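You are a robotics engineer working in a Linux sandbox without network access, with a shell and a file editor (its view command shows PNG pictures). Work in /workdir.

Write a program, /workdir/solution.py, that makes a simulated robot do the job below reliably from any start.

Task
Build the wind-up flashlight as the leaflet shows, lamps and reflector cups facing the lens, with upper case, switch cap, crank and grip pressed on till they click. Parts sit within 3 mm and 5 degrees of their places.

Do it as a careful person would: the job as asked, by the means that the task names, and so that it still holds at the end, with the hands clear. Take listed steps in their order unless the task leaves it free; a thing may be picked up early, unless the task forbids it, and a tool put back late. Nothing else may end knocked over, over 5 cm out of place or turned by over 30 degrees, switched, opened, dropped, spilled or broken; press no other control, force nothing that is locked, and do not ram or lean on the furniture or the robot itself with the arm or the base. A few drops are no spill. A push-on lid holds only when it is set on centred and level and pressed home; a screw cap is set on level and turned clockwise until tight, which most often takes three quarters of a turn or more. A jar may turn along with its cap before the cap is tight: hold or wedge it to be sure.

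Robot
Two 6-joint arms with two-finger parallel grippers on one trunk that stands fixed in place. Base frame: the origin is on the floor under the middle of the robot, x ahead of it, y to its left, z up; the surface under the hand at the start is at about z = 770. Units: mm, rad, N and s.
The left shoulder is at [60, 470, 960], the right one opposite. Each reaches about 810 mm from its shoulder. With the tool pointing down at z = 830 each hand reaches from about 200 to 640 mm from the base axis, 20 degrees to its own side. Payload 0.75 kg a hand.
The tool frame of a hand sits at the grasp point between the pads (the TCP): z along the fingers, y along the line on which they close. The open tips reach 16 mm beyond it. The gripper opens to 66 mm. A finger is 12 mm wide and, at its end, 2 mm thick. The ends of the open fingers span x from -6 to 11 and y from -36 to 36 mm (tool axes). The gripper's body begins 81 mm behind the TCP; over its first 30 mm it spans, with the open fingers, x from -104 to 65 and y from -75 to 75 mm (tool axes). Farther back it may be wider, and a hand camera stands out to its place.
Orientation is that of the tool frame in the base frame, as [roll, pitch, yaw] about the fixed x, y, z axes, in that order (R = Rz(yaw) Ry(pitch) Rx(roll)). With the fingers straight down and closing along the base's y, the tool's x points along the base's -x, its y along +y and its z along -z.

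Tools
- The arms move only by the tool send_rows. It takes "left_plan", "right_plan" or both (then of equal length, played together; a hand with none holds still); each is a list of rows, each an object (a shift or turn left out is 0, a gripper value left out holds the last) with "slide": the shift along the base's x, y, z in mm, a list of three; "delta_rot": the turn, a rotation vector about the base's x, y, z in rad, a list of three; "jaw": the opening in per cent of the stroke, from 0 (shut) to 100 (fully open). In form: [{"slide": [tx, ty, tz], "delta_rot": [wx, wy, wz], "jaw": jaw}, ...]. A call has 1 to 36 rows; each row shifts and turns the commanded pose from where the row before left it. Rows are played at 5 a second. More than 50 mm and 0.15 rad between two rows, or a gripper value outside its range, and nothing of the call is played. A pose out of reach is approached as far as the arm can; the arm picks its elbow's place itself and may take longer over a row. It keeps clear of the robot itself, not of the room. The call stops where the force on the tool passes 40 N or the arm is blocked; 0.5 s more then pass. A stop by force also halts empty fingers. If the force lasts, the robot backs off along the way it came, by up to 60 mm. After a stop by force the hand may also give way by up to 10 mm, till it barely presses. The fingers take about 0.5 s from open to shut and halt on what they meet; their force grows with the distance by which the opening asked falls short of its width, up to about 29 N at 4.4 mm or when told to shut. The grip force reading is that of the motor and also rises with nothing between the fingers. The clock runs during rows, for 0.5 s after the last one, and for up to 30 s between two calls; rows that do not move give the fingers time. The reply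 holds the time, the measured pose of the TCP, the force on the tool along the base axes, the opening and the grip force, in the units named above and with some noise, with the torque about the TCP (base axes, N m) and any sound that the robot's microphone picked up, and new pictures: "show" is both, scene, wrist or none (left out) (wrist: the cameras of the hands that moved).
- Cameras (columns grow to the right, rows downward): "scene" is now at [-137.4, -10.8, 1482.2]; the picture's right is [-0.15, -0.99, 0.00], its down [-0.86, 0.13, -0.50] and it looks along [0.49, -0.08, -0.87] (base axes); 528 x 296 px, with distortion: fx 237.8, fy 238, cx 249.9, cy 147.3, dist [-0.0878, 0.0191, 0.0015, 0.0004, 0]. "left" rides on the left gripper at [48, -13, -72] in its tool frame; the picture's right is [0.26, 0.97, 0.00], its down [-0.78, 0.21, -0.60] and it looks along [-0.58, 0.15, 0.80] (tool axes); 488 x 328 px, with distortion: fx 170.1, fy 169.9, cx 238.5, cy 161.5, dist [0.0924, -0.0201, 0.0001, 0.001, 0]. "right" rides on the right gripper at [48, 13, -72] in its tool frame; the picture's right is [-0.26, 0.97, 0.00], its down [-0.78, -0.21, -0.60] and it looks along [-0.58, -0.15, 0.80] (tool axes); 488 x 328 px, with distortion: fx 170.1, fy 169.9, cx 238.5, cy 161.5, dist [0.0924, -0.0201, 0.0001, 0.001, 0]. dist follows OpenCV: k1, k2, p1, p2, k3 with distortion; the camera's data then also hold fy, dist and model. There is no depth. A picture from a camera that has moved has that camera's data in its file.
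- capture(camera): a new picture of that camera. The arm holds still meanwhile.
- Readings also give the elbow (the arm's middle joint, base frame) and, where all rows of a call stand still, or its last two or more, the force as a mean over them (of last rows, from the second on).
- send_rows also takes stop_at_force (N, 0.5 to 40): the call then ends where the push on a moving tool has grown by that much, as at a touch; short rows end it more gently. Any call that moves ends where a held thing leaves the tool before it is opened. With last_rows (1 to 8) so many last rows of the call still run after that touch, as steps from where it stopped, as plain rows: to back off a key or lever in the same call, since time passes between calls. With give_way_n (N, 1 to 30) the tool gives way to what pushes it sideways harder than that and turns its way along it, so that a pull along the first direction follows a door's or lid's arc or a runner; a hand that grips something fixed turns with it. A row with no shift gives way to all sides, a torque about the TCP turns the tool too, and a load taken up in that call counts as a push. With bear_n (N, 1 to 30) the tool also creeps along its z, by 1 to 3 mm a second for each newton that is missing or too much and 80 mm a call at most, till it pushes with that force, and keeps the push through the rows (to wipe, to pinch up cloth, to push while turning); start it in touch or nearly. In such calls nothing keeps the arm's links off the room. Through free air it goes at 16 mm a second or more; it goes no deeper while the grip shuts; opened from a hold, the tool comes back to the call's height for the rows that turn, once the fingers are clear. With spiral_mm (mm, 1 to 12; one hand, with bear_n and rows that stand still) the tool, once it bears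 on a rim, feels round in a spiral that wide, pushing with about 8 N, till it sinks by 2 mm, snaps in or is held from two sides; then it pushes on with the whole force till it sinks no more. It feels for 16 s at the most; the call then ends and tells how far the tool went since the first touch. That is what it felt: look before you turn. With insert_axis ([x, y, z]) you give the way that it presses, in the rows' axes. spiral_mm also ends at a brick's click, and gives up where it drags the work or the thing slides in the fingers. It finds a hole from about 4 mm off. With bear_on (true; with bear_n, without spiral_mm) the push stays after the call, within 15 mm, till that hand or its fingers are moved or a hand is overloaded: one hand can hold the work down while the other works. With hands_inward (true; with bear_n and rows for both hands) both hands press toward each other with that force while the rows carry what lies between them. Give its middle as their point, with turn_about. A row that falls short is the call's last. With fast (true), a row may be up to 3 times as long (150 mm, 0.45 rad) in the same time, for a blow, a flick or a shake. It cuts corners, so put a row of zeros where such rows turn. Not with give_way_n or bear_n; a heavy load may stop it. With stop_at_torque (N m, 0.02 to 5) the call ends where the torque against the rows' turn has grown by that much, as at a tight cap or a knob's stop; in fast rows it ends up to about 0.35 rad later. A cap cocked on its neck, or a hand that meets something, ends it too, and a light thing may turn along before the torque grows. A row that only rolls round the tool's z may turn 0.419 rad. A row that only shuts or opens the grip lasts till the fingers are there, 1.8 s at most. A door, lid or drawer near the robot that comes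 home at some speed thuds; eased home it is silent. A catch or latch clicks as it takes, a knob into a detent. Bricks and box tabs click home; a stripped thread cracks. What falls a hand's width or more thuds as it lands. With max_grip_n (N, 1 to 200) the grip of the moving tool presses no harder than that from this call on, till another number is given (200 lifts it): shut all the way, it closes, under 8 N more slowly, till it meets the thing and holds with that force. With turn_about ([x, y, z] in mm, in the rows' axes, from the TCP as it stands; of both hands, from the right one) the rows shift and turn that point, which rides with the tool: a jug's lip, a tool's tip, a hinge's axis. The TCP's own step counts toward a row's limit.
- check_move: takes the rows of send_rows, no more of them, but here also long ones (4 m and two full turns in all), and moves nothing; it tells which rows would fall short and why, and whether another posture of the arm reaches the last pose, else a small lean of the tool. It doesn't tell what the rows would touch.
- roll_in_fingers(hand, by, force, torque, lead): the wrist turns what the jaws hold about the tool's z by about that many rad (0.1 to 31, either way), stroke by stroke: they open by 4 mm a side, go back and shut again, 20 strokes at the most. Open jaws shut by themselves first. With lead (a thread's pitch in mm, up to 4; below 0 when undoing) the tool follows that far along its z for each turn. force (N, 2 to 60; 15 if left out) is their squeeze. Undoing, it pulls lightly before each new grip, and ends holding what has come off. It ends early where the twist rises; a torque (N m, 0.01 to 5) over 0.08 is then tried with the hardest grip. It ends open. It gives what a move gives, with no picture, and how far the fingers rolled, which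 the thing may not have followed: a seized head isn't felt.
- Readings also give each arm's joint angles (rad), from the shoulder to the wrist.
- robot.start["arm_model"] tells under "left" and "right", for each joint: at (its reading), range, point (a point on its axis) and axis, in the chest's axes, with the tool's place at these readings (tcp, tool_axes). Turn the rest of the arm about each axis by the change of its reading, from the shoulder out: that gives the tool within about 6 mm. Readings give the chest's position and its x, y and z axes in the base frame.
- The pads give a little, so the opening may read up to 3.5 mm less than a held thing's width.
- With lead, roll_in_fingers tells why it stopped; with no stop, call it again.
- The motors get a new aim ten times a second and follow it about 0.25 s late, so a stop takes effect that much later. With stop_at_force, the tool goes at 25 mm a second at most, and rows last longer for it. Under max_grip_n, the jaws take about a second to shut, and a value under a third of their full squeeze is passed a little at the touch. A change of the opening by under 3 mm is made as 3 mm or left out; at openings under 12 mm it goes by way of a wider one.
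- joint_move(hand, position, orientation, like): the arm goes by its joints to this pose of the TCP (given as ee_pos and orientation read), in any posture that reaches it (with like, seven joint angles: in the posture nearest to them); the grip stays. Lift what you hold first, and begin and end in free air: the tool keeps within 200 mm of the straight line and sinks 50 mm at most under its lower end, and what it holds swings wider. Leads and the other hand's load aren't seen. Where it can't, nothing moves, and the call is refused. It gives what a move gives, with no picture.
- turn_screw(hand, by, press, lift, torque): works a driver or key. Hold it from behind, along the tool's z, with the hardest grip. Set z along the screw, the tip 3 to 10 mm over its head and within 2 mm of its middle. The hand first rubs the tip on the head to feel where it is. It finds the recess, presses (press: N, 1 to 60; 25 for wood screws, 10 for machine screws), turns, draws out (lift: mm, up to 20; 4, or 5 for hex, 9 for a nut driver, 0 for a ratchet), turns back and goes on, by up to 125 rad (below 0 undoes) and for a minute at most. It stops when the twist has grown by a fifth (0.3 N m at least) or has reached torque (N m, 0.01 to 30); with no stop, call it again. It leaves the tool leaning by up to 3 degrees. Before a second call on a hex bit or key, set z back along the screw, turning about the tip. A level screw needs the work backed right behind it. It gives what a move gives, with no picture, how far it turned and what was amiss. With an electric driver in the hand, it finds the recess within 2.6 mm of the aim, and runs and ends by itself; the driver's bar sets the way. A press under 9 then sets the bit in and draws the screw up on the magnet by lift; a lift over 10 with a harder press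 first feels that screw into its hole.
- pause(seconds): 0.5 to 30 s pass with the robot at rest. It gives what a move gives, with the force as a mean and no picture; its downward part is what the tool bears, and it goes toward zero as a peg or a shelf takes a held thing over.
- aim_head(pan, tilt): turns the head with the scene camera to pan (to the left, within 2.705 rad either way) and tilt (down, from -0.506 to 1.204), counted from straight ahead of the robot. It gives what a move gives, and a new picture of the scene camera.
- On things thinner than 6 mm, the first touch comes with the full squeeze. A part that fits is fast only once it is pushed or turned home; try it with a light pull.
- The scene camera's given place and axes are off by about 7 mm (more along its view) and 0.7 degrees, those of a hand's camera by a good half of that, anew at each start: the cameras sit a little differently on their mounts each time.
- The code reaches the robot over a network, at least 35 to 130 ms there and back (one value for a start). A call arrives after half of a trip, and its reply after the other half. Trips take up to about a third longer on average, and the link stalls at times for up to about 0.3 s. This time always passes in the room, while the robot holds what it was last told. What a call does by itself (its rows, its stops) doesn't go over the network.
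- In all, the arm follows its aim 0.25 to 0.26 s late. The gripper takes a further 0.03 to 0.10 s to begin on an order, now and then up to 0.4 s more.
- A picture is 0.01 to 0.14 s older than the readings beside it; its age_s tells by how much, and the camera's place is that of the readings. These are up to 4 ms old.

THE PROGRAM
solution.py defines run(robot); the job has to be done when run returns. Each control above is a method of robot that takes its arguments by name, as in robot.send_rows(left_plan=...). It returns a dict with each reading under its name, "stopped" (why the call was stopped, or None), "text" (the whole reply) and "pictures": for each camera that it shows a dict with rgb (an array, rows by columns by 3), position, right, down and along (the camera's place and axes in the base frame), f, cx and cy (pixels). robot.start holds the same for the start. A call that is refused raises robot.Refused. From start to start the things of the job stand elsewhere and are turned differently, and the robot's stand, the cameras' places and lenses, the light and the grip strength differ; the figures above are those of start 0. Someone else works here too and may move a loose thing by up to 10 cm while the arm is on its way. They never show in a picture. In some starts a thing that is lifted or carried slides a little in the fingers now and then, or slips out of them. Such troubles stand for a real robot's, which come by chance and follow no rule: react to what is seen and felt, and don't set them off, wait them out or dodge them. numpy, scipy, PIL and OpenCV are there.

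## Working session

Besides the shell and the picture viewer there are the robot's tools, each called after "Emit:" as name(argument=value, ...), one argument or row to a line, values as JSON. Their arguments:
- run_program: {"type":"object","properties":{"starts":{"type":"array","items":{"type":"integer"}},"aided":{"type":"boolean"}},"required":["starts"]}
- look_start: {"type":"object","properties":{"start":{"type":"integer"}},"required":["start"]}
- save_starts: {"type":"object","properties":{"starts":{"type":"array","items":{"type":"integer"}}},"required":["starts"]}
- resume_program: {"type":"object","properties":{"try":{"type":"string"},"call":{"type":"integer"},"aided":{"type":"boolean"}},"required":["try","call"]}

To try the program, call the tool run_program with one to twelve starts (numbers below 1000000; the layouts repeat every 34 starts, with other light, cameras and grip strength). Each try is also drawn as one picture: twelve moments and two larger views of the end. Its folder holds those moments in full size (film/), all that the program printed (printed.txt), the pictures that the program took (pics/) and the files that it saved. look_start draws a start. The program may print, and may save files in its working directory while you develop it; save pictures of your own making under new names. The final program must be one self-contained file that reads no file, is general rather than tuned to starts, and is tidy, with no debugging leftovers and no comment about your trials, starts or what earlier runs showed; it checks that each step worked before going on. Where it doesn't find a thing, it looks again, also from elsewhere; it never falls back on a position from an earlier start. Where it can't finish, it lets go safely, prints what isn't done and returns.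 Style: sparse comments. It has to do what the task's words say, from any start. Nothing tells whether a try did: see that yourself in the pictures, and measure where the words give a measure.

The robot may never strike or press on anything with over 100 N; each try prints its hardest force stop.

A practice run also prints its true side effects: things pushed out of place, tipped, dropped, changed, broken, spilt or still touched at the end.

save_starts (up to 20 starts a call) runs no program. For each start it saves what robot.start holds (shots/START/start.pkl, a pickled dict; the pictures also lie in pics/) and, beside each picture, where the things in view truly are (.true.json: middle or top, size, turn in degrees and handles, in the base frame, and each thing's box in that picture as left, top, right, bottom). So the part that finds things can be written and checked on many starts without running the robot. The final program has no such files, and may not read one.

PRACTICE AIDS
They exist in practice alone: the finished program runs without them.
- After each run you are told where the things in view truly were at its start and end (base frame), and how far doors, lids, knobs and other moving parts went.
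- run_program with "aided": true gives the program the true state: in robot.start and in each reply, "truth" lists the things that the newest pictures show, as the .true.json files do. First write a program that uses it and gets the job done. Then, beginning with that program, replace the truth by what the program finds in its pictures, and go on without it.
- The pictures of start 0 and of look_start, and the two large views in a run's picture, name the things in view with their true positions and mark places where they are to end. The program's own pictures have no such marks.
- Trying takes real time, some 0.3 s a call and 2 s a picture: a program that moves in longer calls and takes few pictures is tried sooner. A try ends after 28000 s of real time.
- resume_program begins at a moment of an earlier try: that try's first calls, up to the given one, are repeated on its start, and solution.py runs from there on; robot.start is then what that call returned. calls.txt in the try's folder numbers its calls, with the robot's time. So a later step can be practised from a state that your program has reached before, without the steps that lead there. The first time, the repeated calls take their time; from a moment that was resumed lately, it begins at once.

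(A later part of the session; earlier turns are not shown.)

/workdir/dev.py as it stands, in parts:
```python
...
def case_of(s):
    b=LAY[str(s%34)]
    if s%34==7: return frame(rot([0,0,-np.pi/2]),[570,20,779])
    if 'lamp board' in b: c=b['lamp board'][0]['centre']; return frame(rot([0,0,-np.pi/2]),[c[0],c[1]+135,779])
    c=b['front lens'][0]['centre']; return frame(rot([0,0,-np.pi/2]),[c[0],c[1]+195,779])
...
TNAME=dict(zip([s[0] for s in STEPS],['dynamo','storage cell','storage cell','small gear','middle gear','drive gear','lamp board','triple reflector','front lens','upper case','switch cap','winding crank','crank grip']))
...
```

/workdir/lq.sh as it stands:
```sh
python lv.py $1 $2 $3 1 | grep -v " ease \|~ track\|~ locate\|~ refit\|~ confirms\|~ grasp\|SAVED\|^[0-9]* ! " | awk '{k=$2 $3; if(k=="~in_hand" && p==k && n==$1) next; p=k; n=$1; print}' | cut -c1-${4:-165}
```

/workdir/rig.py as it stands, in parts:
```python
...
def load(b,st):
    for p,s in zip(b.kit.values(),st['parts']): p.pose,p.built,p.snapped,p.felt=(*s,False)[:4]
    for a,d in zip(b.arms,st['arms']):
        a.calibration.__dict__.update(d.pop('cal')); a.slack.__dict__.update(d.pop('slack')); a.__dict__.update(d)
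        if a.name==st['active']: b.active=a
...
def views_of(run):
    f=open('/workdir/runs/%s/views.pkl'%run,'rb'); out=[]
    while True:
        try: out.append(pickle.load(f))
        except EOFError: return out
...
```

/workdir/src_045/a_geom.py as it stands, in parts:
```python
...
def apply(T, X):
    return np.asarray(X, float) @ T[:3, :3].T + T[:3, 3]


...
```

View /workdir/runs/047_start176/film.png

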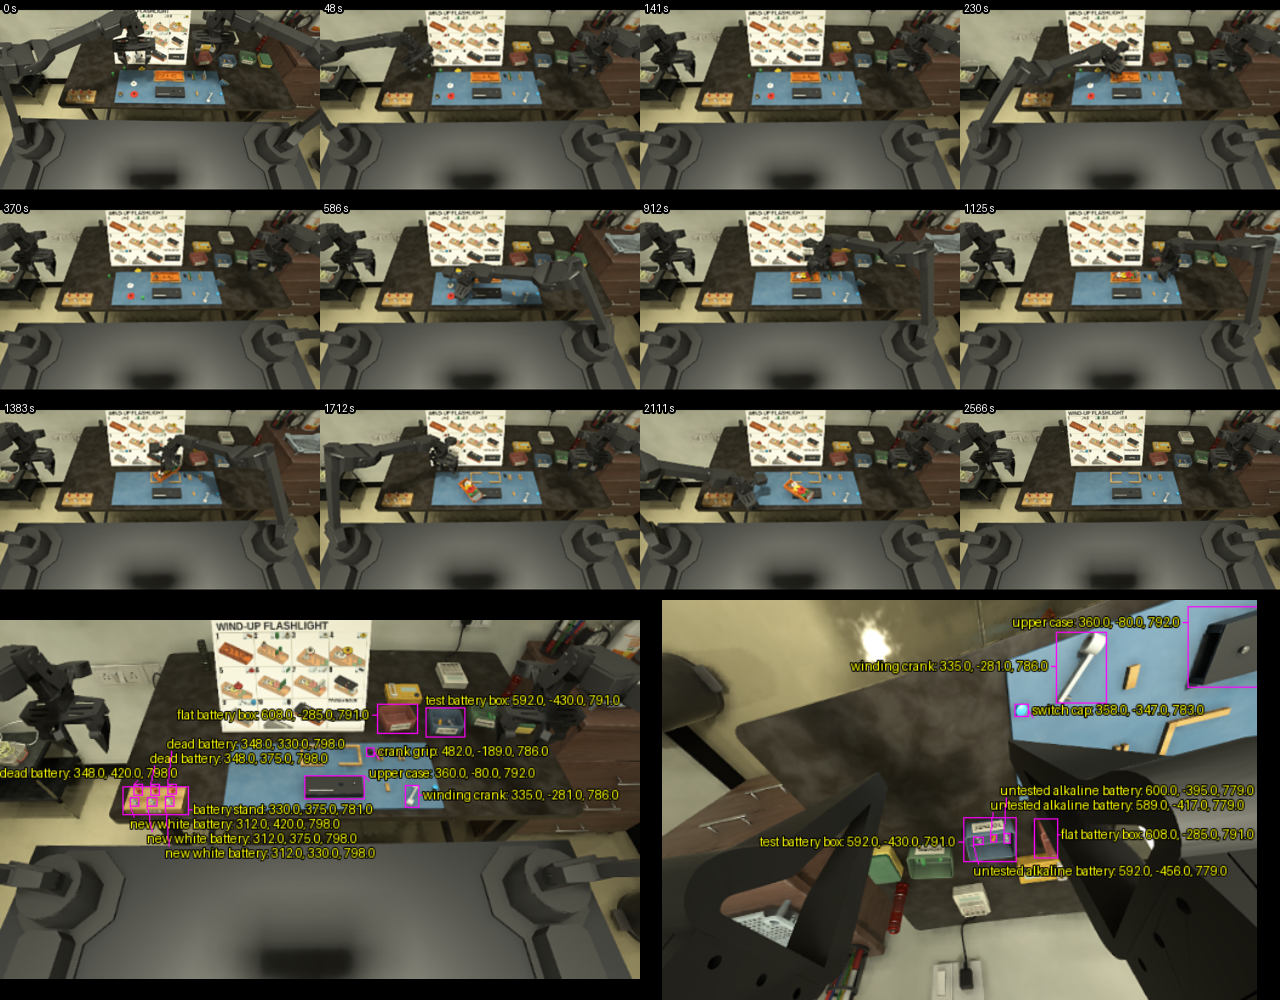

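```bash
cd /workdir && cat > t76.py <<'EOF'
import sys,pickle,numpy as np
from dev import *
run=sys.argv[1]; names=sys.argv[2].split(','); a=int(sys.argv[3]); b=int(sys.argv[4])
L=int(run.split('_')[1])%34
f=open('runs/%s/views.pkl'%run.replace('_','_start'),'rb')
B=inv(case_of(L)); last={}
while True:
    try: v=pickle.load(f)
    except EOFError: break
    if not a<=v['n']<=b: continue
    for n in names:
        for t in v['truth'].get(TNAME.get(n,n),[]):
            s=(tuple(np.round(apply(B,t['centre']))),t.get('tilt'),t.get('yaw'))
            if last.get(n)!=s: print(v['n'],n,[float(x) for x in s[0]],s[1:]); last[n]=s
EOF
python - <<'EOF'
import dev; print(dev.TNAME)
EOF
python t76.py 047_176 "small gear,middle gear,lower case,dynamo,drive gear" 330 800
```

```text
{'dynamo': 'dynamo', 'first cell': 'storage cell', 'second cell': 'storage cell', 'small gear': 'small gear', 'middle gear': 'middle gear', 'drive gear': 'drive gear', 'lamp board': 'lamp board', 'reflector': 'triple reflector', 'lens': 'front lens', 'upper case': 'upper case', 'switch cap': 'switch cap', 'crank': 'winding crank', 'grip': 'crank grip'}
331 small gear [-29.0, 0.0, 60.0] (0, 41.0)
331 middle gear [-153.0, 61.0, 3.0] (20, -19.0)
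331 lower case [0.0, 0.0, 17.0] (0, -90.0)
331 dynamo [-52.0, 1.0, 16.0] (0, 20.0)
331 drive gear [-183.0, -120.0, 13.0] (0, -99.0)
333 small gear [-29.0, 1.0, 43.0] (0, 41.0)
353 small gear [-32.0, 0.0, 26.0] (0, 42.0)
353 dynamo [-51.0, 0.0, 16.0] (0, 20.0)
388 middle gear [-5.0, -2.0, 58.0] (1, -63.0)
390 middle gear [-5.0, 1.0, 46.0] (0, -63.0)
408 middle gear [-8.0, 0.0, 29.0] (0, -62.0)
440 drive gear [23.0, 2.0, 70.0] (1, -145.0)
442 drive gear [20.0, -1.0, 53.0] (1, -145.0)
466 dynamo [-52.0, 0.0, 16.0] (0, 21.0)
466 drive gear [17.0, 0.0, 39.0] (0, -146.0)
509 small gear [-32.0, 4.0, 27.0] (1, 42.0)
509 middle gear [-7.0, -1.0, 29.0] (0, -62.0)
509 lower case [1.0, 0.0, 17.0] (0, -90.0)
509 drive gear [19.0, 0.0, 39.0] (0, -147.0)
539 small gear [-32.0, 4.0, 26.0] (1, 42.0)
557 small gear [-34.0, 7.0, 27.0] (3, 52.0)
557 middle gear [-8.0, 0.0, 29.0] (0, -62.0)
557 lower case [0.0, 0.0, 17.0] (0, -90.0)
557 dynamo [-53.0, 0.0, 16.0] (0, 21.0)
557 drive gear [18.0, 0.0, 39.0] (0, -146.0)
586 small gear [-34.0, 7.0, 26.0] (3, 52.0)
648 small gear [-30.0, -1.0, 53.0] (1, 92.0)
648 middle gear [-5.0, 9.0, 54.0] (5, 7.0)
648 lower case [1.0, 15.0, 42.0] (5, -50.0)
648 dynamo [-39.0, -19.0, 44.0] (5, 57.0)
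648 drive gear [16.0, 26.0, 63.0] (5, -65.0)
650 small gear [-31.0, 0.0, 42.0] (1, 92.0)
650 middle gear [-6.0, 10.0, 42.0] (6, 22.0)
650 lower case [-1.0, 16.0, 30.0] (6, -49.0)
650 dynamo [-40.0, -18.0, 32.0] (6, 55.0)
650 drive gear [15.0, 27.0, 51.0] (6, -47.0)
666 small gear [-30.0, -1.0, 55.0] (1, 94.0)
666 middle gear [-5.0, 10.0, 56.0] (3, 74.0)
666 lower case [0.0, 16.0, 44.0] (3, -47.0)
666 dynamo [-38.0, -20.0, 45.0] (3, 76.0)
666 drive gear [14.0, 28.0, 66.0] (3, 26.0)
668 small gear [-30.0, 0.0, 43.0] (2, 94.0)
668 middle gear [-5.0, 11.0, 45.0] (4, 89.0)
668 lower case [1.0, 16.0, 33.0] (4, -48.0)
668 dynamo [-37.0, -19.0, 33.0] (4, 79.0)
668 drive gear [15.0, 28.0, 54.0] (4, 47.0)
684 small gear [-32.0, -2.0, 56.0] (2, 93.0)
684 middle gear [-7.0, 9.0, 58.0] (3, 144.0)
684 lower case [-1.0, 14.0, 46.0] (3, -48.0)
684 dynamo [-39.0, -21.0, 46.0] (3, 93.0)
684 drive gear [13.0, 26.0, 68.0] (3, 127.0)
686 small gear [-30.0, 1.0, 44.0] (2, 93.0)
686 middle gear [-4.0, 11.0, 45.0] (3, 157.0)
686 lower case [2.0, 17.0, 34.0] (3, -48.0)
686 dynamo [-37.0, -18.0, 34.0] (3, 91.0)
686 drive gear [16.0, 28.0, 55.0] (3, 146.0)
717 small gear [-148.0, -113.0, 33.0] (14, 72.0)
717 middle gear [-121.0, -114.0, 41.0] (10, -161.0)
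717 lower case [-111.0, -111.0, 31.0] (10, -70.0)
717 dynamo [-160.0, -129.0, 21.0] (10, 68.0)
717 drive gear [-99.0, -105.0, 56.0] (10, -135.0)
721 small gear [-149.0, -113.0, 33.0] (14, 72.0)
721 middle gear [-121.0, -114.0, 41.0] (10, -159.0)
768 small gear [-98.0, -64.0, 40.0] (14, -6.0)
768 middle gear [-94.0, -93.0, 44.0] (16, 125.0)
768 lower case [-86.0, -99.0, 35.0] (16, -148.0)
768 dynamo [-113.0, -55.0, 25.0] (16, -9.0)
768 drive gear [-83.0, -115.0, 58.0] (16, 150.0)
```

```bash
cd /workdir && python lv.py 047_176 494 510 3 | cut -c1-250; python lv.py 047_176 541 557 3 | cut -c1-250; sed -n 1,186p src/d_models.py
```

```text
494 r shot 50.9,-0.2,61.7|-4,-4,1 w1.8
494 ~ place_view score 0.54 0.0,-0.2,0.1,-0.0,-0.1,0.1
494 ~ in_hand lamp board sup 0.23/0.15 n76 d -0.0,0.1,0.0,0.0,0.1,-0.0 at 51.1,-0.7,55.7 t0.3  TRUE 51.0,-1.0,56.0 t0 y-90.0
494 ~ in_hand lamp board sup 0.27/0.15 n75 d -0.0,0.2,0.1,0.1,0.3,-0.1 at 51.1,-0.6,55.8 t0.2  TRUE 51.0,-1.0,56.0 t0 y-90.0
494 ~ refit_host lower case sup 0.49/0.15 n554 d 0.2,-0.1,0.1,0.2,0.1,0.0 at -0.6,0.0,16.7 t0.2
494 < in_hand 0.09
495 r line 48.6,0.6,52.5|0,0,2 w1.8
495 > in_hand right True
496 r shot 48.6,0.7,52.1|0,0,2 w1.8
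496 ~ place_view score 0.56 -0.2,-0.2,0.1,-0.0,-0.0,0.0
496 ~ in_hand lamp board sup 0.21/0.15 n76 d -0.0,0.0,0.0,-0.0,0.1,-0.0 at 48.9,0.4,46.3 t0.4  TRUE 48.0,0.0,47.0 t1 y-90.0
496 ~ in_hand lamp board sup 0.24/0.15 n76 d -0.0,0.2,0.1,-0.2,0.3,0.0 at 48.9,0.5,46.3 t0.6  TRUE 48.0,0.0,47.0 t1 y-90.0
496 ~ refit_host lower case sup 0.50/0.15 n548 d 0.3,-0.0,0.1,0.2,0.0,-0.0 at -0.3,0.0,16.6 t0.2
496 < in_hand 0.06
496 < carry T(50.0,0.3,3.6 l0)
496 > descend right 3.5,0.1,37.0 50.0,0.2,3.6 0.00
497 r settle 51.9,0.3,42.4|1,0,1 49.9,0.9,42.9|-5,-4,-0 w1.8
498 > lower 3.5,0.1,37.0 50.0,0.2,3.6 0.00 15.00
499 r lower 49.8,1.4,41.1|-4,-4,1 49.6,1.1,38.4|-5,-3,1 49.6,1.7,38.2|4,3,8 w1.8
501 < lower 13.38 F8
501 > feel_round 3.50
502 r feel_round 51.1,0.9,24.4|0,0,4 w1.8 the right tool went since the first touch: [-1.2, -1.9, -13.4] | stopped in row 2 (right hand): it sank and bears again, or is held from two sides; th
502 < descend True
502 > let_go right 2.50
503 r grip 51.0,0.8,24.5|0,1,0 w5.6
504 r rise 50.7,1.1,27.8|-3,-2,-2 50.9,1.2,31.5|-1,-1,-2 51.1,1.1,35.7|1,0,-3 51.5,0.7,43.2|3,3,-3 w5.6
507 < move True
507 > seek lamp board@50.1,0.2,19.1 t0
507 > close_views 50.1,0.2,19.1
508 r travel 98.4,-36.0,59.0|6,4,-2 w66.1
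509 r shot 98.3,-36.1,59.1|5,4,-2 w66.1
509 ~ place_view score 0.48 0.2,-0.3,-0.6,-0.0,-0.0,-0.0
510 r travel 73.9,59.1,54.5|-4,-3,1 w66.1
541 r shot 63.0,1.7,53.5|-4,-2,1 w46.9
541 ~ place_view score 0.46 -0.1,0.1,0.0,0.0,0.0,-0.0
541 ~ in_hand reflector sup 0.20/0.32 n220 d -0.0,0.0,-0.0,0.1,0.1,-0.1 at 63.3,1.8,46.0 t0.4  TRUE 64.0,2.0,46.0 t1 y-89.0
541 ~ in_hand reflector sup 0.20/0.32 n221 d -0.0,0.0,-0.0,0.1,0.3,-0.2 at 63.3,1.8,45.9 t0.5  TRUE 64.0,2.0,46.0 t1 y-89.0
541 ~ refit_host lower case sup 0.13/0.15 n211 d 0.0,0.2,-0.0,-0.0,0.0,0.1 at 0.2,0.7,16.5 t0.0
541 < in_hand 0.12
541 < carry T(61.0,1.6,3.5 l0)
541 > descend right 0.2,0.2,39.0 61.0,1.6,3.5 0.00
542 r settle 63.7,1.4,44.3|0,1,2 61.5,0.3,43.7|-6,-4,0 60.5,1.7,44.3|-5,-4,1 60.9,1.2,44.5|-5,-3,-2 60.9,1.3,44.6|-5,-3,0 w46.9
546 > lower 0.2,0.2,39.0 61.0,1.6,3.5 0.00 15.00
547 r lower 60.3,2.0,43.8|-6,-4,-0 60.1,2.4,42.6|1,2,3 60.1,2.6,42.4|4,2,8 w46.9
549 < lower 15.89 F8
549 > feel_round 3.50
550 r feel_round 59.7,0.9,27.5|2,1,2 w46.9 the right tool went since the first touch: [-1.6, 0.2, -15.0] | stopped in row 2 (right hand): it sank and bears again, or is held from two sides; the
550 < descend True
550 > let_go right 2.50
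551 r grip 59.8,0.8,25.5|4,4,1 w50.8
552 r rise 59.5,1.2,28.2|-3,-3,-2 59.2,1.4,32.6|-1,-0,-2 59.6,1.3,38.2|1,1,-4 59.1,1.4,45.7|1,1,-3 w50.8
555 < move True
555 > seek reflector@61.0,1.6,19.0 t0
555 > close_views 61.0,1.6,19.0
556 r travel 76.5,3.0,53.7|1,0,2 w65.8
557 r shot 76.5,2.8,53.6|0,0,2 w65.8
557 ~ place_view score 0.46 -0.1,0.3,0.6,-0.0,0.1,-0.1


# ---------------------------------------------------------------- the hand and the bench

def fingers(width, flare=0):
    sections = [(16, -4.4, 5.3, 0, 1.5), (-6, -12.4, 9.4, 2.2, 11.9), (-40, -24.9, 17.5, 5.6, 23.1 + flare / 3),
                (-44, -25, 24, 6, 25 + flare / 3), (-70, -25, 27, 8, 28 + flare)]
    return [dict(stuff=FINGER, corners=np.array([[s[1 + i], side * (width / 2 + s[3 + j]), s[0]]
                                                 for s in pair for j in (0, 1) for i in (0, 1)]))
            for pair in zip(sections, sections[1:]) for side in (-1, 1)]


def skin(pieces, step):
    """Points all over the faces of blocks."""
    points = []
    for a, b, c, d in np.array([p['corners'] for p in pieces])[:, BLOCK_FACES].reshape(-1, 4, 3):
        u, v = (np.linspace(0, 1, int(max(norm(e), norm(f)) / step) + 2) for e, f in ((b - a, c - d), (d - a, c - b)))
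        u, v = (w.reshape(-1, 1) for w in np.meshgrid(u, v))
        points.append((a + u * (b - a)) * (1 - v) + (d + u * (c - d)) * v)
    return np.unique(np.vstack(points).round(1), axis=0)


def ribs(piece, step):
    """Points along the four long edges of a finger's piece."""
    low, high = piece['corners'].reshape(2, 4, 3)
    return np.linspace(low, high, int(norm(high[0] - low[0]) / step) + 2).reshape(-1, 3)


FINGER_PIECES = fingers(0, 12)[1::2]
TIPS = np.vstack([skin(FINGER_PIECES[:1], 4.0), skin(FINGER_PIECES[1:], 18.0),
                  ribs(FINGER_PIECES[0], 2.0), ribs(FINGER_PIECES[1], 3.0)])
BODY = skin([box((-30, 40), (-66, 66), (-78, -112), VOID), box((36, 65), (-27, 27), (-72, -112), VOID),
             box((-111, 0), (-24, 24), (-98, -152), VOID), box((-35, 35), (-35, 35), (-112, -230), VOID)], 32.0)


def finger_points(width):
    one = TIPS + [0, width / 2, 0]
    return np.vstack([one, one * [1, -1, 1]])


# The bench has its origin under the middle of the lower case, on the mat; x points to the lens.
MAT_X, MAT_Y, MAT_THICK, TABLE_EDGE, TABLE_Z = (-279.5, 279.5), (-170, 49.5), 9.0, -190.0, 770.0
FLOOR, WALL = 3.5, 19.7
POSTS = [(-32, 17.1, 24.2), (-8, 21.8, 28.7), (18.1, 26.3, 33.1)]
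HOLDERS = 135, 195


def lower_case():
    pieces = [box((-75, 75), (-28, 28), (0, FLOOR), ORANGE), box((-75, -72), (-28, 28), (0, WALL), ORANGE),
              rod(14.2, (FLOOR, 8.3), ORANGE, (-52, 0), 12.4)]
    for s in (-1, 1):
        pieces += [box((-75, 75), (s * 28, s * 25), (0, WALL), ORANGE), rod(9.5, (FLOOR, 8.3), ORANGE, (34.1, s * 15.2), 7.9)]
        pieces += [box(x, (s * 20.7, s * 27), (FLOOR, 17.6), ORANGE)
                   for x in ((46.3, 48.3), (52.3, 54.3), (67.3, 69.2), (73.2, 75))]
    for x, shoulder_z, top in POSTS:
        pieces += [rod(3.5, (FLOOR, shoulder_z), ORANGE, (x, 0)), rod(1.3, (shoulder_z, top), STEEL, (x, 0))]
    return pieces


def fixtures():
    pieces = [box(MAT_X, MAT_Y, (-MAT_THICK, 0), MAT), box((138.5, 146.5), (-122, -98), (0, 7.8), WOOD)]
    for s in (-1, 1):
        pieces += [box((s * 75.9, s * 83.8), (-36.8, 36.8), (0, 6.3), WOOD)]
        pieces += [box((s * 20, s * 83.8), (t * 28.9, t * 36.8), (0, 6.3), WOOD) for t in (-1, 1)]
        pieces += [box((x + s * 1.9, x + s * 7), (-20, 20), (0, 8.5), WOOD) for x in HOLDERS]
    return pieces


FIXTURES, BENCH = Shape(fixtures(), 3.0), Shape(fixtures() + lower_case(), 3.0)
TABLE_TOP = Shape([box((-900, 900), (-300, 600), (-40, -MAT_THICK), TABLE)], 1000)
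I4 = np.eye(4)
BATTERY_BOX = Shape([box((-48, 48), (-38, 38), (-MAT_THICK, 35), VOID)], 1000)
KEEP_OUT = [(BATTERY_BOX, frame(rot(EZ * 9 * DEG), (205, 138, 0))), (BATTERY_BOX, frame(rot(EZ * -5 * DEG), (350, 122, 0))),
            (Shape([box((-535, -376), (-178, -102), (-MAT_THICK, 48), VOID)], 1000), I4)]


# ---------------------------------------------------------------- the parts

def hold(at, width, cost=0.0, across=EY, pitch=(-60, 60), depth=3):
    """A family of grasps round a point: the fingers close along across and come in at any pitch about it."""
    poses = []
    for a in np.arange(pitch[0], pitch[1] + 1, 7.5) * DEG:
        z = rot(unit(across) * a) @ -(EY if across[2] else EZ)
        for y in unit(across), -unit(across):
            R = np.c_[np.cross(y, z), y, z]
            poses.append((frame(R, at - R @ (PAD - EZ * depth)), width, cost))
    return poses


class Kind:
    """A sort of part, with its origin under its middle as built and x toward the lens.

    entry: how far above its seat it begins to engage; give: how far its seat yields to a push;
    aside: how far toward the lens it keeps on the way down, to pass its neighbour; nose: where it fits most tightly;
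    ups: what points up when it rests on a flat top; flips: axes of half turns that make no difference;
    wrong: the axis of a half turn that looks much the same but is wrong; plain: the support of a sure fit."""

    def __init__(self, colour, pieces, holds, entry, ups, spins=False, flips=(), wrong=None, clicks=False,
                 give=0.0, aside=0.0, nose=0.0):
        self.colour, self.entry, self.spins, self.wrong, self.clicks, self.give = colour, entry, spins, wrong, clicks, give
        self.shape, self.ups, self.aside, self.nose = Shape(pieces, 1.5), unit(ups), aside * EX, nose * EX
        self.plain = {MIRROR: 0.32, STEEL: 0.21, GREY: 0.24, WHITE: 0.26, GLASS: 0.33, BLACK: 0.18}.get(colour, 0.15)
        low, high = self.shape.points.min(0), self.shape.points.max(0)
        self.middle, self.size = (low + high) / 2, high - low
        self.radius = np.linalg.norm(self.shape.points - self.middle, axis=1).max()
        self.top = EZ * (100 - self.shape.cast(np.array([0, 2.0, 100]), -EZ[None])[0][0])
        flips = [I4] + [self.half_turn(axis) for axis in flips]
        self.turns = np.array([F @ turn(EZ * a) for F in flips for a in np.arange(0, 360, 10 if spins else 360) * DEG])
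        holds = [h for h in sum(holds, []) if self.shape.distance(apply(h[0], finger_points(h[1] + 3))).min() > 1.2]
        self.grasps, self.widths, self.costs = (np.array([h[k] for h in holds]) for k in range(3))

    def half_turn(self, axis):
        return shift(*self.middle) @ turn(axis * np.pi) @ shift(*-self.middle)


def gear(colour, radius, hub, height):
    pieces = [rod(radius, (0, 3.3), colour, bore=1.6), rod(hub, (3.3, height), colour, bore=1.6 * (colour != RED))]
    holds = [hold((0, 0, z), 2 * hub, cost) for z, cost in ((min(height - 4.5, 13), 0), (height - 2, 0.7))]
    holds.append(hold((0, 0, 1.6), 2 * radius, 3, pitch=(-180, 175)))
    return Kind(colour, pieces, holds, 7.5, [EZ, -EZ, (3.3 - height, 0, hub - radius)], spins=True, aside=2.5)


def plate(colour, half, pieces, **more):
    holds = [hold((0, 0, z), 48, cost, pitch=(-90, 90)) for z, cost in ((25, 0.6), (28, 1.0))]
    holds += [hold((0, y, z), 2 * half, cost + abs(y) / 30, EX, (-67.5, 67.5))
              for y in (-14, 0, 14) for z, cost in ((24, 0), (28, 0.5))]
    holds += [hold((0, 0, 15.5), 31, 1.0, EZ, ANY)] + [hold((0, 0, 15.5), 48, 1.2, pitch=(a, a + 60)) for a in (-120, 60)]
    for a in np.array([37.5, 45, 60, 90]) if half < 3 else []:
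        holds += [hold((s * (4.85 * np.cos(a * DEG) - 0.9), 0, 24), 48, 1.5, pitch=(s * a, s * a), depth=0) for s in (-1, 1)]
    pieces = [box((-half, half), (-24, 24), (0, 31), colour)] + pieces
    return Kind(colour, pieces, holds, 16.5, [EZ, EX, -EX, EY], **more)


def peg(colour, pieces, width, length, heights, entry, **more):
    holds = [hold((0, 0, z), width, cost, pitch=pitch) for z, cost, pitch in heights]
    holds.append(hold((0, 0, length / 2), length, 1.5, EZ, (0, 0)))
    return Kind(colour, pieces, holds, entry, [EZ, EX, -EZ], spins=True, **more)


PAD = np.array([0.45, 0, 16])
LAMPS, SIDEWAYS = (-15, 0, 15), np.c_[EY, EZ, EX]
ABOVE, BELOW, ANY = (-90, 90), (90, 270), (-180, 175)
DYNAMO = Kind(STEEL, [rod(12, (0, 13), STEEL), rod(4.3, (13, 24), BRASS)],
              [hold((0, 0, 10), 24, 0, pitch=ANY), hold((0, 0, 12), 24, 0.6),
               hold((0, 0, 18.5), 8.6, 0.5), hold((0, 0, 21), 8.6, 1)], 5.1, [EZ, EX], spins=True)
CELL = peg(GREEN, [rod(7.5, (0, 21), GREEN)], 15, 21, [(15, 0, ABOVE), (17.5, 0.4, ABOVE), (20, 1.2, ABOVE)], 5.1, flips=[EY])
BOARD = plate(GREEN, 1.5, [box((1.5, 1.7), (y - 3.3, y + 3.3), (12.2, 18.8), YELLOW) for y in LAMPS], flips=[EX], wrong=EZ)
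LENS = plate(GLASS, 1.5, [], flips=[EX, EY, EZ], aside=3)
REFLECTOR = plate(MIRROR, 6, [rod(r, (s * 6, s * 6.05), HOLE, (y, 15.5), axes=SIDEWAYS)
                             for y in LAMPS for s, r in ((-1, 2.9), (1, 7))], flips=[EX], wrong=EZ, aside=3)
LOWER_CASE = Kind(ORANGE, lower_case(), [], 0, [EZ])
UPPER_CASE = Kind(BLACK, [box((-75, 75), (-28, 28), (16.2, 19.2), BLACK), box((-75, -72), (-28, 28), (0, 18.2), BLACK),
                          rod(6.25, (19.2, 19.25), HOLE, (18, 0)), rod(2, (19.2, 25.5), STEEL, (52, 0))]
                  + [box((-75, 75), (s * 28, s * 25), (0, 18.2), BLACK) for s in (-1, 1)],
                  [hold((x, 0, 11), 56, ((x - 25) / 30) ** 2) for x in (-30, -10, 10, 25, 40)], 16, [EZ, -EZ],
                  wrong=EZ, clicks=True, nose=50)
UPPER_BULK = Shape([box((-75, 75), (-28, 28), (0, 19.2), VOID)], 1000)
CAP = peg(CYAN, [rod(7, (0, 9), CYAN), rod(2.8, (-0.05, 0), HOLE)], 14, 9,
          [(5.5, 0, ABOVE), (7.5, 0.4, ABOVE), (9, 1.5, ABOVE), (3.5, 0, BELOW), (1.5, 0.4, BELOW)], 6.2, wrong=EX, clicks=True)
GRIP = peg(BLACK, [rod(7.3, (0, 15.7), BLACK), rod(5.8, (15.7, 18), BLACK)], 14.6, 18,
           [(9.5, 0, ANY), (12, 0.3, ABOVE), (14.5, 1.5, ABOVE), (4, 1.5, BELOW)], 8.6, wrong=EX, clicks=True, give=3.0)
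CRANK = Kind(GREY, [rod(8.8, (0, 14.4), GREY, bore=4.9), rod(8.8, (12.4, 14.4), GREY),
                    box((-57.6, -6), (-4.3, 4.3), (7.8, 13.4), GREY), rod(2, (13.4, 22), STEEL, (-52.5, 0))],
             [hold((0, 0, 9), 17.6, abs(a) / 60, rot(EZ * a * DEG) @ EY, ANY) for a in (-35, -18, 0, 18, 35)]
             + [hold((-52.5, 0.4 * s, 18.6), 4, 2, EX, sorted((45 * s, 53 * s)), 0) for s in (-1, 1)]
             + [hold((0, 0, 1), 17.6, 2, EX, BELOW), hold((-20, 0, 10.6), 5.6, 0.3, EZ, ANY)],
             9, [(0.16, 0, 1), (0.078, 1, 0), (0.078, -1, 0), (-0.127, 0, -1)], clicks=True)
CRANK.costs += 1.5 * (CRANK.grasps[:, 0, 0] < -0.5)  # with its arm toward the camera, its pitch hardly shows

# The leaflet's steps: each part, and its place on the part that bears it. The crank's weight tips the drive gear
# on its pin, so its arm is set over the switch cap, which keeps that tilt under 5 degrees.
STEPS = [('dynamo', DYNAMO, 'lower case', shift(-52, 0, FLOOR)),
         ('first cell', CELL, 'lower case', shift(34.1, 15.2, FLOOR)),
         ('second cell', CELL, 'lower case', shift(34.1, -15.2, FLOOR)),
         ('small gear', gear(WHITE, 15.8, 5.8, 18), 'lower case', shift(-32, 0, 17.1)),
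         ('middle gear', gear(YELLOW, 17.8, 5.8, 14), 'lower case', shift(-8, 0, 21.8)),
         ('drive gear', gear(RED, 19.6, 4.5, 25.5), 'lower case', shift(18.1, 0, 26.3)),
         ('lamp board', BOARD, 'lower case', shift(50.3, 0, FLOOR)),
         ('reflector', REFLECTOR, 'lower case', shift(60.8, 0, FLOOR)),
         ('lens', LENS, 'lower case', shift(71.25, 0, FLOOR)),
         ('upper case', UPPER_CASE, 'lower case', shift(0, 0, 20)),
         ('switch cap', CAP, 'upper case', shift(52, 0, 19.3)),
         ('crank', CRANK, 'drive gear', shift(0, 0, 17) @ turn(EZ * np.pi)),
         ('grip', GRIP, 'crank', shift(-52.5, 0, 13.7))]
EASIEST_TO_TELL = ['upper case', 'drive gear', 'middle gear', 'first cell', 'second cell', 'switch cap', 'small gear',
                   'lamp board', 'crank', 'grip', 'dynamo', 'lens', 'reflector']
```

```bash
cd /workdir && ls runs/047_start176/pics | sed -n '1,5p'; for r in runs/04[467]_start*; do echo -n "$(basename $r): "; awk '/> review/{f=1} f&&/< track True (small|middle|drive|dynamo)/{match($0,/TRUE [^ ]+ t[0-9]+/); printf "%s | ", substr($0,RSTART+5,RLENGTH-5)} /BUILD upper/{f=0}' $r/log.txt; echo; done
```

```text
000_left.json
000_left.png
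000_right.json
000_right.png
000_scene.json
044_start122: -51.0,1.0,16.0 t0 | -31.0,1.0,26.0 t0 | -7.0,0.0,29.0 t0 | 19.0,0.0,39.0 t0 | 
044_start124: -52.0,0.0,16.0 t0 | -32.0,1.0,26.0 t0 | -8.0,0.0,29.0 t0 | 17.0,1.0,39.0 t0 | 
044_start125: -52.0,1.0,16.0 t0 | -32.0,1.0,26.0 t0 | -9.0,1.0,29.0 t0 | 17.0,1.0,39.0 t0 | 
044_start127: -51.0,-1.0,16.0 t0 | -31.0,-1.0,26.0 t0 | -7.0,-1.0,29.0 t0 | 19.0,-1.0,39.0 t0 | 
044_start128: -51.0,-1.0,16.0 t0 | -31.0,-1.0,26.0 t0 | -7.0,-1.0,29.0 t0 | 19.0,-1.0,39.0 t0 | 
044_start129: -51.0,-1.0,16.0 t0 | -31.0,-1.0,26.0 t0 | -7.0,-1.0,29.0 t0 | 19.0,-1.0,39.0 t0 | 
044_start130: -53.0,0.0,16.0 t0 | -33.0,0.0,26.0 t0 | -9.0,0.0,29.0 t0 | 17.0,0.0,39.0 t0 | 
044_start133: -53.0,0.0,16.0 t0 | -32.0,0.0,26.0 t0 | -9.0,0.0,29.0 t0 | 17.0,0.0,39.0 t0 | 
044_start135: -53.0,1.0,16.0 t0 | -33.0,1.0,26.0 t0 | -9.0,1.0,29.0 t0 | 17.0,1.0,39.0 t0 | 
044_start153: -52.0,1.0,16.0 t0 | -32.0,0.0,26.0 t0 | -8.0,0.0,29.0 t0 | 18.0,0.0,39.0 t0 | 
046_start164: -52.0,0.0,16.0 t0 | -32.0,0.0,26.0 t0 | -8.0,1.0,29.0 t0 | 18.0,0.0,39.0 t0 | 
046_start165: -53.0,-1.0,16.0 t0 | -33.0,0.0,26.0 t0 | -9.0,-1.0,29.0 t0 | 17.0,-1.0,39.0 t0 | 
046_start166: -52.0,0.0,16.0 t0 | -32.0,0.0,26.0 t0 | -8.0,0.0,29.0 t0 | 18.0,0.0,39.0 t0 | 
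046_start168: -52.0,0.0,16.0 t0 | -32.0,0.0,26.0 t0 | -8.0,0.0,29.0 t0 | 19.0,0.0,39.0 t0 | 
046_start170: -52.0,0.0,16.0 t0 | -31.0,0.0,26.0 t0 | -7.0,0.0,29.0 t0 | 18.0,0.0,39.0 t0 | 
046_start171: -52.0,0.0,16.0 t0 | -33.0,1.0,26.0 t0 | -9.0,1.0,29.0 t0 | 18.0,1.0,39.0 t0 | 
046_start172: -53.0,1.0,16.0 t0 | -33.0,1.0,26.0 t0 | -9.0,0.0,29.0 t0 | 17.0,0.0,39.0 t0 | 
046_start173: -53.0,1.0,16.0 t0 | -32.0,1.0,26.0 t0 | -9.0,1.0,29.0 t0 | 17.0,0.0,39.0 t0 | 
046_start174: -53.0,0.0,16.0 t0 | -33.0,0.0,26.0 t0 | -9.0,0.0,29.0 t0 | 18.0,0.0,39.0 t0 | 
046_start175: -52.0,0.0,16.0 t0 | -33.0,0.0,26.0 t0 | -9.0,0.0,29.0 t0 | 18.0,0.0,39.0 t0 | 
047_start176: -53.0,0.0,16.0 t0 | -34.0,7.0,26.0 t3 | -8.0,0.0,29.0 t0 | 18.0,0.0,39.0 t0 | -34.0,7.0,26.0 t3 | 
047_start177: -52.0,0.0,16.0 t0 | -32.0,0.0,26.0 t0 | -8.0,0.0,29.0 t0 | 18.0,0.0,39.0 t0 | 
047_start178: -53.0,1.0,16.0 t0 | -34.0,1.0,26.0 t0 | -9.0,1.0,29.0 t0 | 17.0,1.0,39.0 t0 | 
047_start179: -53.0,1.0,16.0 t0 | -33.0,1.0,26.0 t0 | -9.0,1.0,29.0 t0 | 17.0,1.0,39.0 t0 | 
047_start180: -53.0,0.0,16.0 t0 | -33.0,0.0,26.0 t0 | -9.0,0.0,29.0 t0 | 17.0,0.0,39.0 t0 | 
047_start181: -53.0,1.0,16.0 t0 | -33.0,1.0,26.0 t0 | -9.0,1.0,29.0 t0 | 17.0,1.0,39.0 t0 | 
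047_start182: -52.0,0.0,16.0 t0 | -32.0,0.0,26.0 t0 | -8.0,-1.0,29.0 t0 | 18.0,0.0,39.0 t0 | 
047_start183: -52.0,1.0,16.0 t0 | -33.0,1.0,26.0 t0 | -9.0,0.0,29.0 t0 | 17.0,0.0,39.0 t0 | 
047_start184: -52.0,0.0,16.0 t0 | -33.0,0.0,26.0 t0 | -9.0,1.0,29.0 t0 | 17.0,1.0,39.0 t0 | 
047_start185: -53.0,0.0,16.0 t0 | -33.0,0.0,26.0 t0 | -9.0,0.0,29.0 t0 | 17.0,0.0,39.0 t0 | 
047_start186: -53.0,1.0,16.0 t0 | -33.0,1.0,26.0 t0 | -9.0,1.0,29.0 t0 | 17.0,1.0,39.0 t0 | 
```

```bash
cd /workdir; grep -n "BUILD upper\|DONE upper" runs/047_start18[04]/log.txt runs/046_start172/log.txt | cut -c1-110; a=$(grep "BUILD upper" runs/047_start184/log.txt | awk '{print $1}'); b=$(grep "DONE upper" runs/047_start184/log.txt | awk '{print $1}'); sh lq.sh 047_184 $a $b 190
```

```text
runs/047_start180/log.txt:1296: 598 ==== BUILD upper case robot time 1167 real 1158 cpu 124 MB 346
runs/047_start180/log.txt:1676: 826 ==== DONE upper case@0.7,-0.6,33.7 t0 TRUE 1.0,1.0,33.0 t0 y-90.0 mis 0.3,
runs/047_start184/log.txt:1655: 824 ==== BUILD upper case robot time 1567 real 1461 cpu 141 MB 341
runs/047_start184/log.txt:2255:1164 ==== DONE upper case@0.6,0.2,33.6 t0 TRUE 0.0,2.0,33.0 t0 y-90.0 mis 0.2,0
runs/046_start172/log.txt:1508: 707 ==== BUILD upper case robot time 1438 real 1270 cpu 129 MB 342
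runs/046_start172/log.txt:1743: 844 ==== DONE upper case@-0.2,-0.7,33.6 t0 TRUE -1.0,-1.0,33.0 t0 y-89.0 mis 0
824 < track True first cell@33.4,15.4,13.4 t1 TRUE 33.0,16.0,14.0 t0 mis 0.2,-0.8,1.6
824 < track True second cell@33.1,-14.5,13.1 t1 TRUE 33.0,-14.0,14.0 t0 mis 0.6,-1.0,1.1
824 < track True drive gear@17.7,0.3,39.2 t0 TRUE 17.0,1.0,39.0 t0 mis 0.2,-0.0,0.3
824 < track True lamp board@49.7,0.0,19.3 t0 TRUE 49.0,0.0,19.0 t0 mis 0.3,0.3,0.3
824 < track True reflector@61.2,0.1,21.5 t2 TRUE 60.0,1.0,19.0 t180 mis 1.0,2.4,1.6
824 < track True lens@70.7,1.3,19.4 t0 TRUE 70.0,2.0,19.0 t0 mis 0.9,0.4,0.5
824 ==== BUILD upper case robot time 1567 real 1461 cpu 141 MB 341
831 ~ inspect upper case sup 0.48/0.18 n1205 at 0.0,-110.5,13.4 t0.2  TRUE -0.0,-110.0,13.0 t0
831 ~ right_way_round upper case sup 0.49/0.18 n1207 at 0.0,-110.5,13.4 t0 odds 2.72
831 < inspect True upper case@0.0,-110.5,13.4 t0 TRUE -0.0,-110.0,13.0 t0
831 > grasp right upper case@0.0,-110.5,13.4 t0 T(44.6,0.0,23.2 l23) . 0.00
837 r lower 38.2,-110.6,21.7 z 21.7|2 18.1|2 14.2|1 11.9|1 10.1|2 8.9|1 > 38.6,-110.4 w61.9
843 r grip 37.5,-108.5,9.5 z 9.5|1 > 37.5,-108.5 w55.1
848 ~ in_hand upper case sup 0.38/0.18 n405 at 0.2,2.2,71.3 t0.2  TRUE 0.0,3.0,70.0 t0
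850 ~ in_hand upper case sup 0.41/0.18 n400 at -0.6,-1.3,58.1 t0.5  TRUE -1.0,-1.0,57.0 t0
850 > hook_over right 14.3,-0.2,19.4 49.4,0.2,20.0 0.00
855 r lower 37.7,-5.1,46.4 z 46.4|-1 43.6|-0 > 38.3,-5.6 w55.1
860 PRINT upper case: the hand does not get there
861 r grip 34.7,-2.2,45.4 z 45.4|2 > 34.7,-2.2 w55.1
866 r lower -42.0,-109.6,15.9 z 15.9|2 13.5|-0 11.3|1 10.1|2 9.1|6 9.1|6 > -41.9,-110.6 w55.1
873 r grip -40.8,-111.3,7.1 z 7.1|2 > -40.8,-111.3 w62.1
885 ~ inspect upper case sup 0.40/0.18 n1361 at -81.1,-110.8,13.3 t0.1  TRUE -81.0,-110.0,13.0 t0
885 ~ right_way_round upper case sup 0.41/0.18 n1363 at -81.1,-110.8,13.3 t0 odds 5.16
885 < inspect True upper case@-81.1,-110.8,13.3 t0 TRUE -81.0,-110.0,13.0 t0
885 > grasp right upper case@-81.1,-110.8,13.3 t0 T(45.4,0.0,22.8 l23) . 0.00
893 r lower -42.3,-110.9,21.9 z 21.9|1 19.0|0 15.6|2 13.8|1 12.5|1 10.1|1 9.7|2 > -41.3,-110.4 w62.1
902 r grip -40.8,-110.8,8.4 z 8.4|0 > -40.8,-110.8 w55.1
907 ~ in_hand upper case sup 0.43/0.18 n311 at -1.5,4.0,69.1 t0.6  TRUE -2.0,5.0,68.0 t1
911 ~ in_hand upper case sup 0.51/0.18 n309 at -0.6,-0.6,55.1 t0.1  TRUE -1.0,0.0,55.0 t0
911 > hook_over right -12.5,-0.2,19.2 49.4,0.2,20.0 0.00
915 r lower 37.5,-4.9,47.0 z 47.0|3 46.1|5 44.6|5 44.2|4 > 38.7,-3.7 w55.1
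923 r lower 37.4,0.7,43.4 z 43.4|7 43.4|10 > 37.1,1.0 w55.1
932 r lower 37.5,1.6,43.0 z 43.0|8 > 37.5,1.6 w55.1
939 r lower 39.9,1.9,44.2 z 44.2|5 44.3|8 > 39.9,1.9 w55.1
940 < hook_over False
945 ~ in_hand upper case sup 0.37/0.18 n309 at 6.6,3.8,58.4 t3.9  TRUE 7.0,4.0,56.0 t8
947 ~ in_hand upper case sup 0.44/0.18 n313 at -1.1,-0.7,58.3 t2.4  TRUE -1.0,0.0,57.0 t4
949 ~ in_hand upper case sup 0.44/0.18 n313 at 0.1,-0.0,56.4 t0.7  TRUE 0.0,1.0,56.0 t1
951 ~ in_hand upper case sup 0.45/0.18 n311 at -1.2,0.2,58.1 t0.1  TRUE -1.0,1.0,58.0 t1
951 > hook_over right -13.5,-0.1,17.6 49.4,0.2,20.0 -0.00
958 r lower 38.4,4.9,46.0 z 46.0|3 45.9|4 45.6|4 46.0|6 46.0|5 45.9|7 > 37.2,5.8 w55.1
970 r lower 38.3,0.6,46.0 z 46.0|5 46.0|6 > 37.7,0.2 w55.1
976 r lower 36.9,-1.4,45.9 z 45.9|9 > 36.9,-1.4 w55.1
981 r lower 36.0,-0.9,45.2 z 45.2|11 > 36.0,-0.9 w55.1
981 < hook_over False
989 ~ in_hand upper case sup 0.46/0.18 n311 at -8.4,-13.4,60.9 t2.7  TRUE -8.0,-13.0,60.0 t3
991 ~ in_hand upper case sup 0.49/0.18 n311 at 0.6,0.7,59.9 t0.7  TRUE 1.0,1.0,59.0 t1
991 > hook_over right -13.6,-0.2,17.2 49.4,0.2,20.0 -0.00
995 r lower 37.9,-5.3,46.1 z 46.1|0 44.3|0 > 37.5,-4.1 w55.1
1001 r lower 34.7,-0.9,43.6 z 43.6|4 43.3|7 > 34.3,-0.6 w55.1
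1008 r lower 35.5,-0.0,44.0 z 44.0|9 > 35.5,-0.0 w55.1
1016 r lower 37.9,1.9,45.6 z 45.6|6 > 37.9,1.9 w55.1
1016 < hook_over False
1020 PRINT upper case: the upper case does not find its seat
1021 r grip 45.6,7.5,48.9 z 48.9|0 > 45.6,7.5 w55.1
1026 r lower -41.0,-110.2,16.3 z 16.3|1 14.4|1 12.4|2 10.9|3 10.6|2 9.7|2 7.8|5 > -41.9,-111.2 w55.1
1035 r grip -39.2,-112.0,5.0 z 5.0|-0 > -39.2,-112.0 w62.1
1047 ~ inspect upper case sup 0.42/0.18 n1374 at -81.8,-112.1,13.6 t0.2  TRUE -81.0,-111.0,13.0 t0
1047 ~ right_way_round upper case sup 0.43/0.18 n1379 at -81.8,-112.1,13.6 t0 odds 7.59
1047 < inspect True upper case@-81.8,-112.1,13.6 t0 TRUE -81.0,-111.0,13.0 t0
1047 > grasp right upper case@-81.8,-112.1,13.6 t0 T(30.4,0.0,22.8 l23) . 0.00
1055 r lower -58.9,-111.6,21.6 z 21.6|1 18.4|0 14.1|-0 14.9|1 12.1|0 10.2|1 9.7|2 > -57.1,-112.1 w62.1
1062 r grip -57.3,-112.2,9.2 z 9.2|2 > -57.3,-112.2 w55.3
1066 r travel -35.7,-76.2,58.4 z 58.4|0 > -35.7,-76.2 w0.0 stopped in row 7 (right hand): the held thing left the tool; the commanded pose is now the measured one STOP stopped in row 7 (righ
1066 PRINT upper case: stopped in row 7 (right hand): the held thing left the tool; the commanded pose is now the measured one
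1067 r grip -35.7,-76.2,58.4 z 58.4|-1 58.5|-1 > -35.6,-76.2 w62.6
1079 ~ inspect upper case sup 0.03/0.18 n1146 at -35.9,-78.6,13.1 t0.9  TRUE -72.0,-111.0,13.0 t0
1079 ~ right_way_round upper case sup 0.31/0.18 n1009 at -36.2,-113.2,13.6 t1 odds 2.80
1079 < inspect True upper case@-36.2,-113.2,13.6 t1 TRUE -72.0,-111.0,13.0 t0
1079 > is_free . T(-134.0,-100.0,0.0 l0)
1086 < is_free False
1092 ~ inspect upper case sup 0.11/0.18 n1392 at -39.2,-112.9,13.7 t0.2  TRUE -72.0,-111.0,13.0 t0
1092 < inspect False upper case@-36.2,-113.2,13.6 t1 TRUE -72.0,-111.0,13.0 t0
1099 ~ right_way_round upper case sup 0.42/0.18 n1251 at -72.4,-112.2,13.5 t0 odds 2.65
1099 < inspect True upper case@-72.4,-112.2,13.5 t0 TRUE -72.0,-111.0,13.0 t0
1099 > grasp right upper case@-72.4,-112.2,13.5 t0 T(29.6,0.0,23.2 l23) . 0.00
1106 r lower -47.9,-113.0,20.6 z 20.6|3 17.5|2 15.5|2 13.6|2 11.2|1 8.5|2 > -48.0,-113.2 w61.5
1112 r grip -48.4,-112.8,8.6 z 8.6|4 > -48.4,-112.8 w55.3
1117 ~ in_hand upper case sup 0.40/0.18 n423 at 1.2,-1.7,69.5 t0.2  TRUE 1.0,0.0,68.0 t0
1119 ~ in_hand upper case sup 0.41/0.18 n424 at -1.5,2.3,58.2 t0.2  TRUE -2.0,4.0,57.0 t0
1119 > hook_over right 27.5,-0.2,13.4 49.8,0.8,20.0 0.00
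1127 r lower 23.9,-4.5,45.5 z 45.5|0 45.6|0 43.4|0 > 24.5,-3.9 w55.3
1134 r lower 22.1,0.8,44.5 z 44.5|3 40.2|0 39.0|2 34.9|2 > 24.0,0.2 w55.3
1142 r lower 23.4,-0.6,31.2 z 31.2|1 31.2|3 30.7|6 > 22.9,0.6 w55.3
1144 < hook_over True
1145 r lower 22.7,1.3,29.9 z 29.9|9 > 22.7,1.3 w55.3
1146 r push 22.7,1.2,30.0 z 30.0|8 29.8|11 29.1|14 29.0|18 27.6|22 27.4|11 27.7|2 > 25.0,0.4 w55.4 heard: snap
1152 < push True
1153 r grip 25.7,0.7,26.5 z 26.5|2 > 25.7,0.7 w59.3
1164 < track True upper case@0.6,0.2,33.6 t0 TRUE 0.0,2.0,33.0 t0 mis 0.2,0.5,0.2
1164 ==== DONE upper case@0.6,0.2,33.6 t0 TRUE 0.0,2.0,33.0 t0 mis 0.2,0.5,0.2
1164 ==== BUILD switch cap robot time 2147 real 2096 cpu 217 MB 341
```

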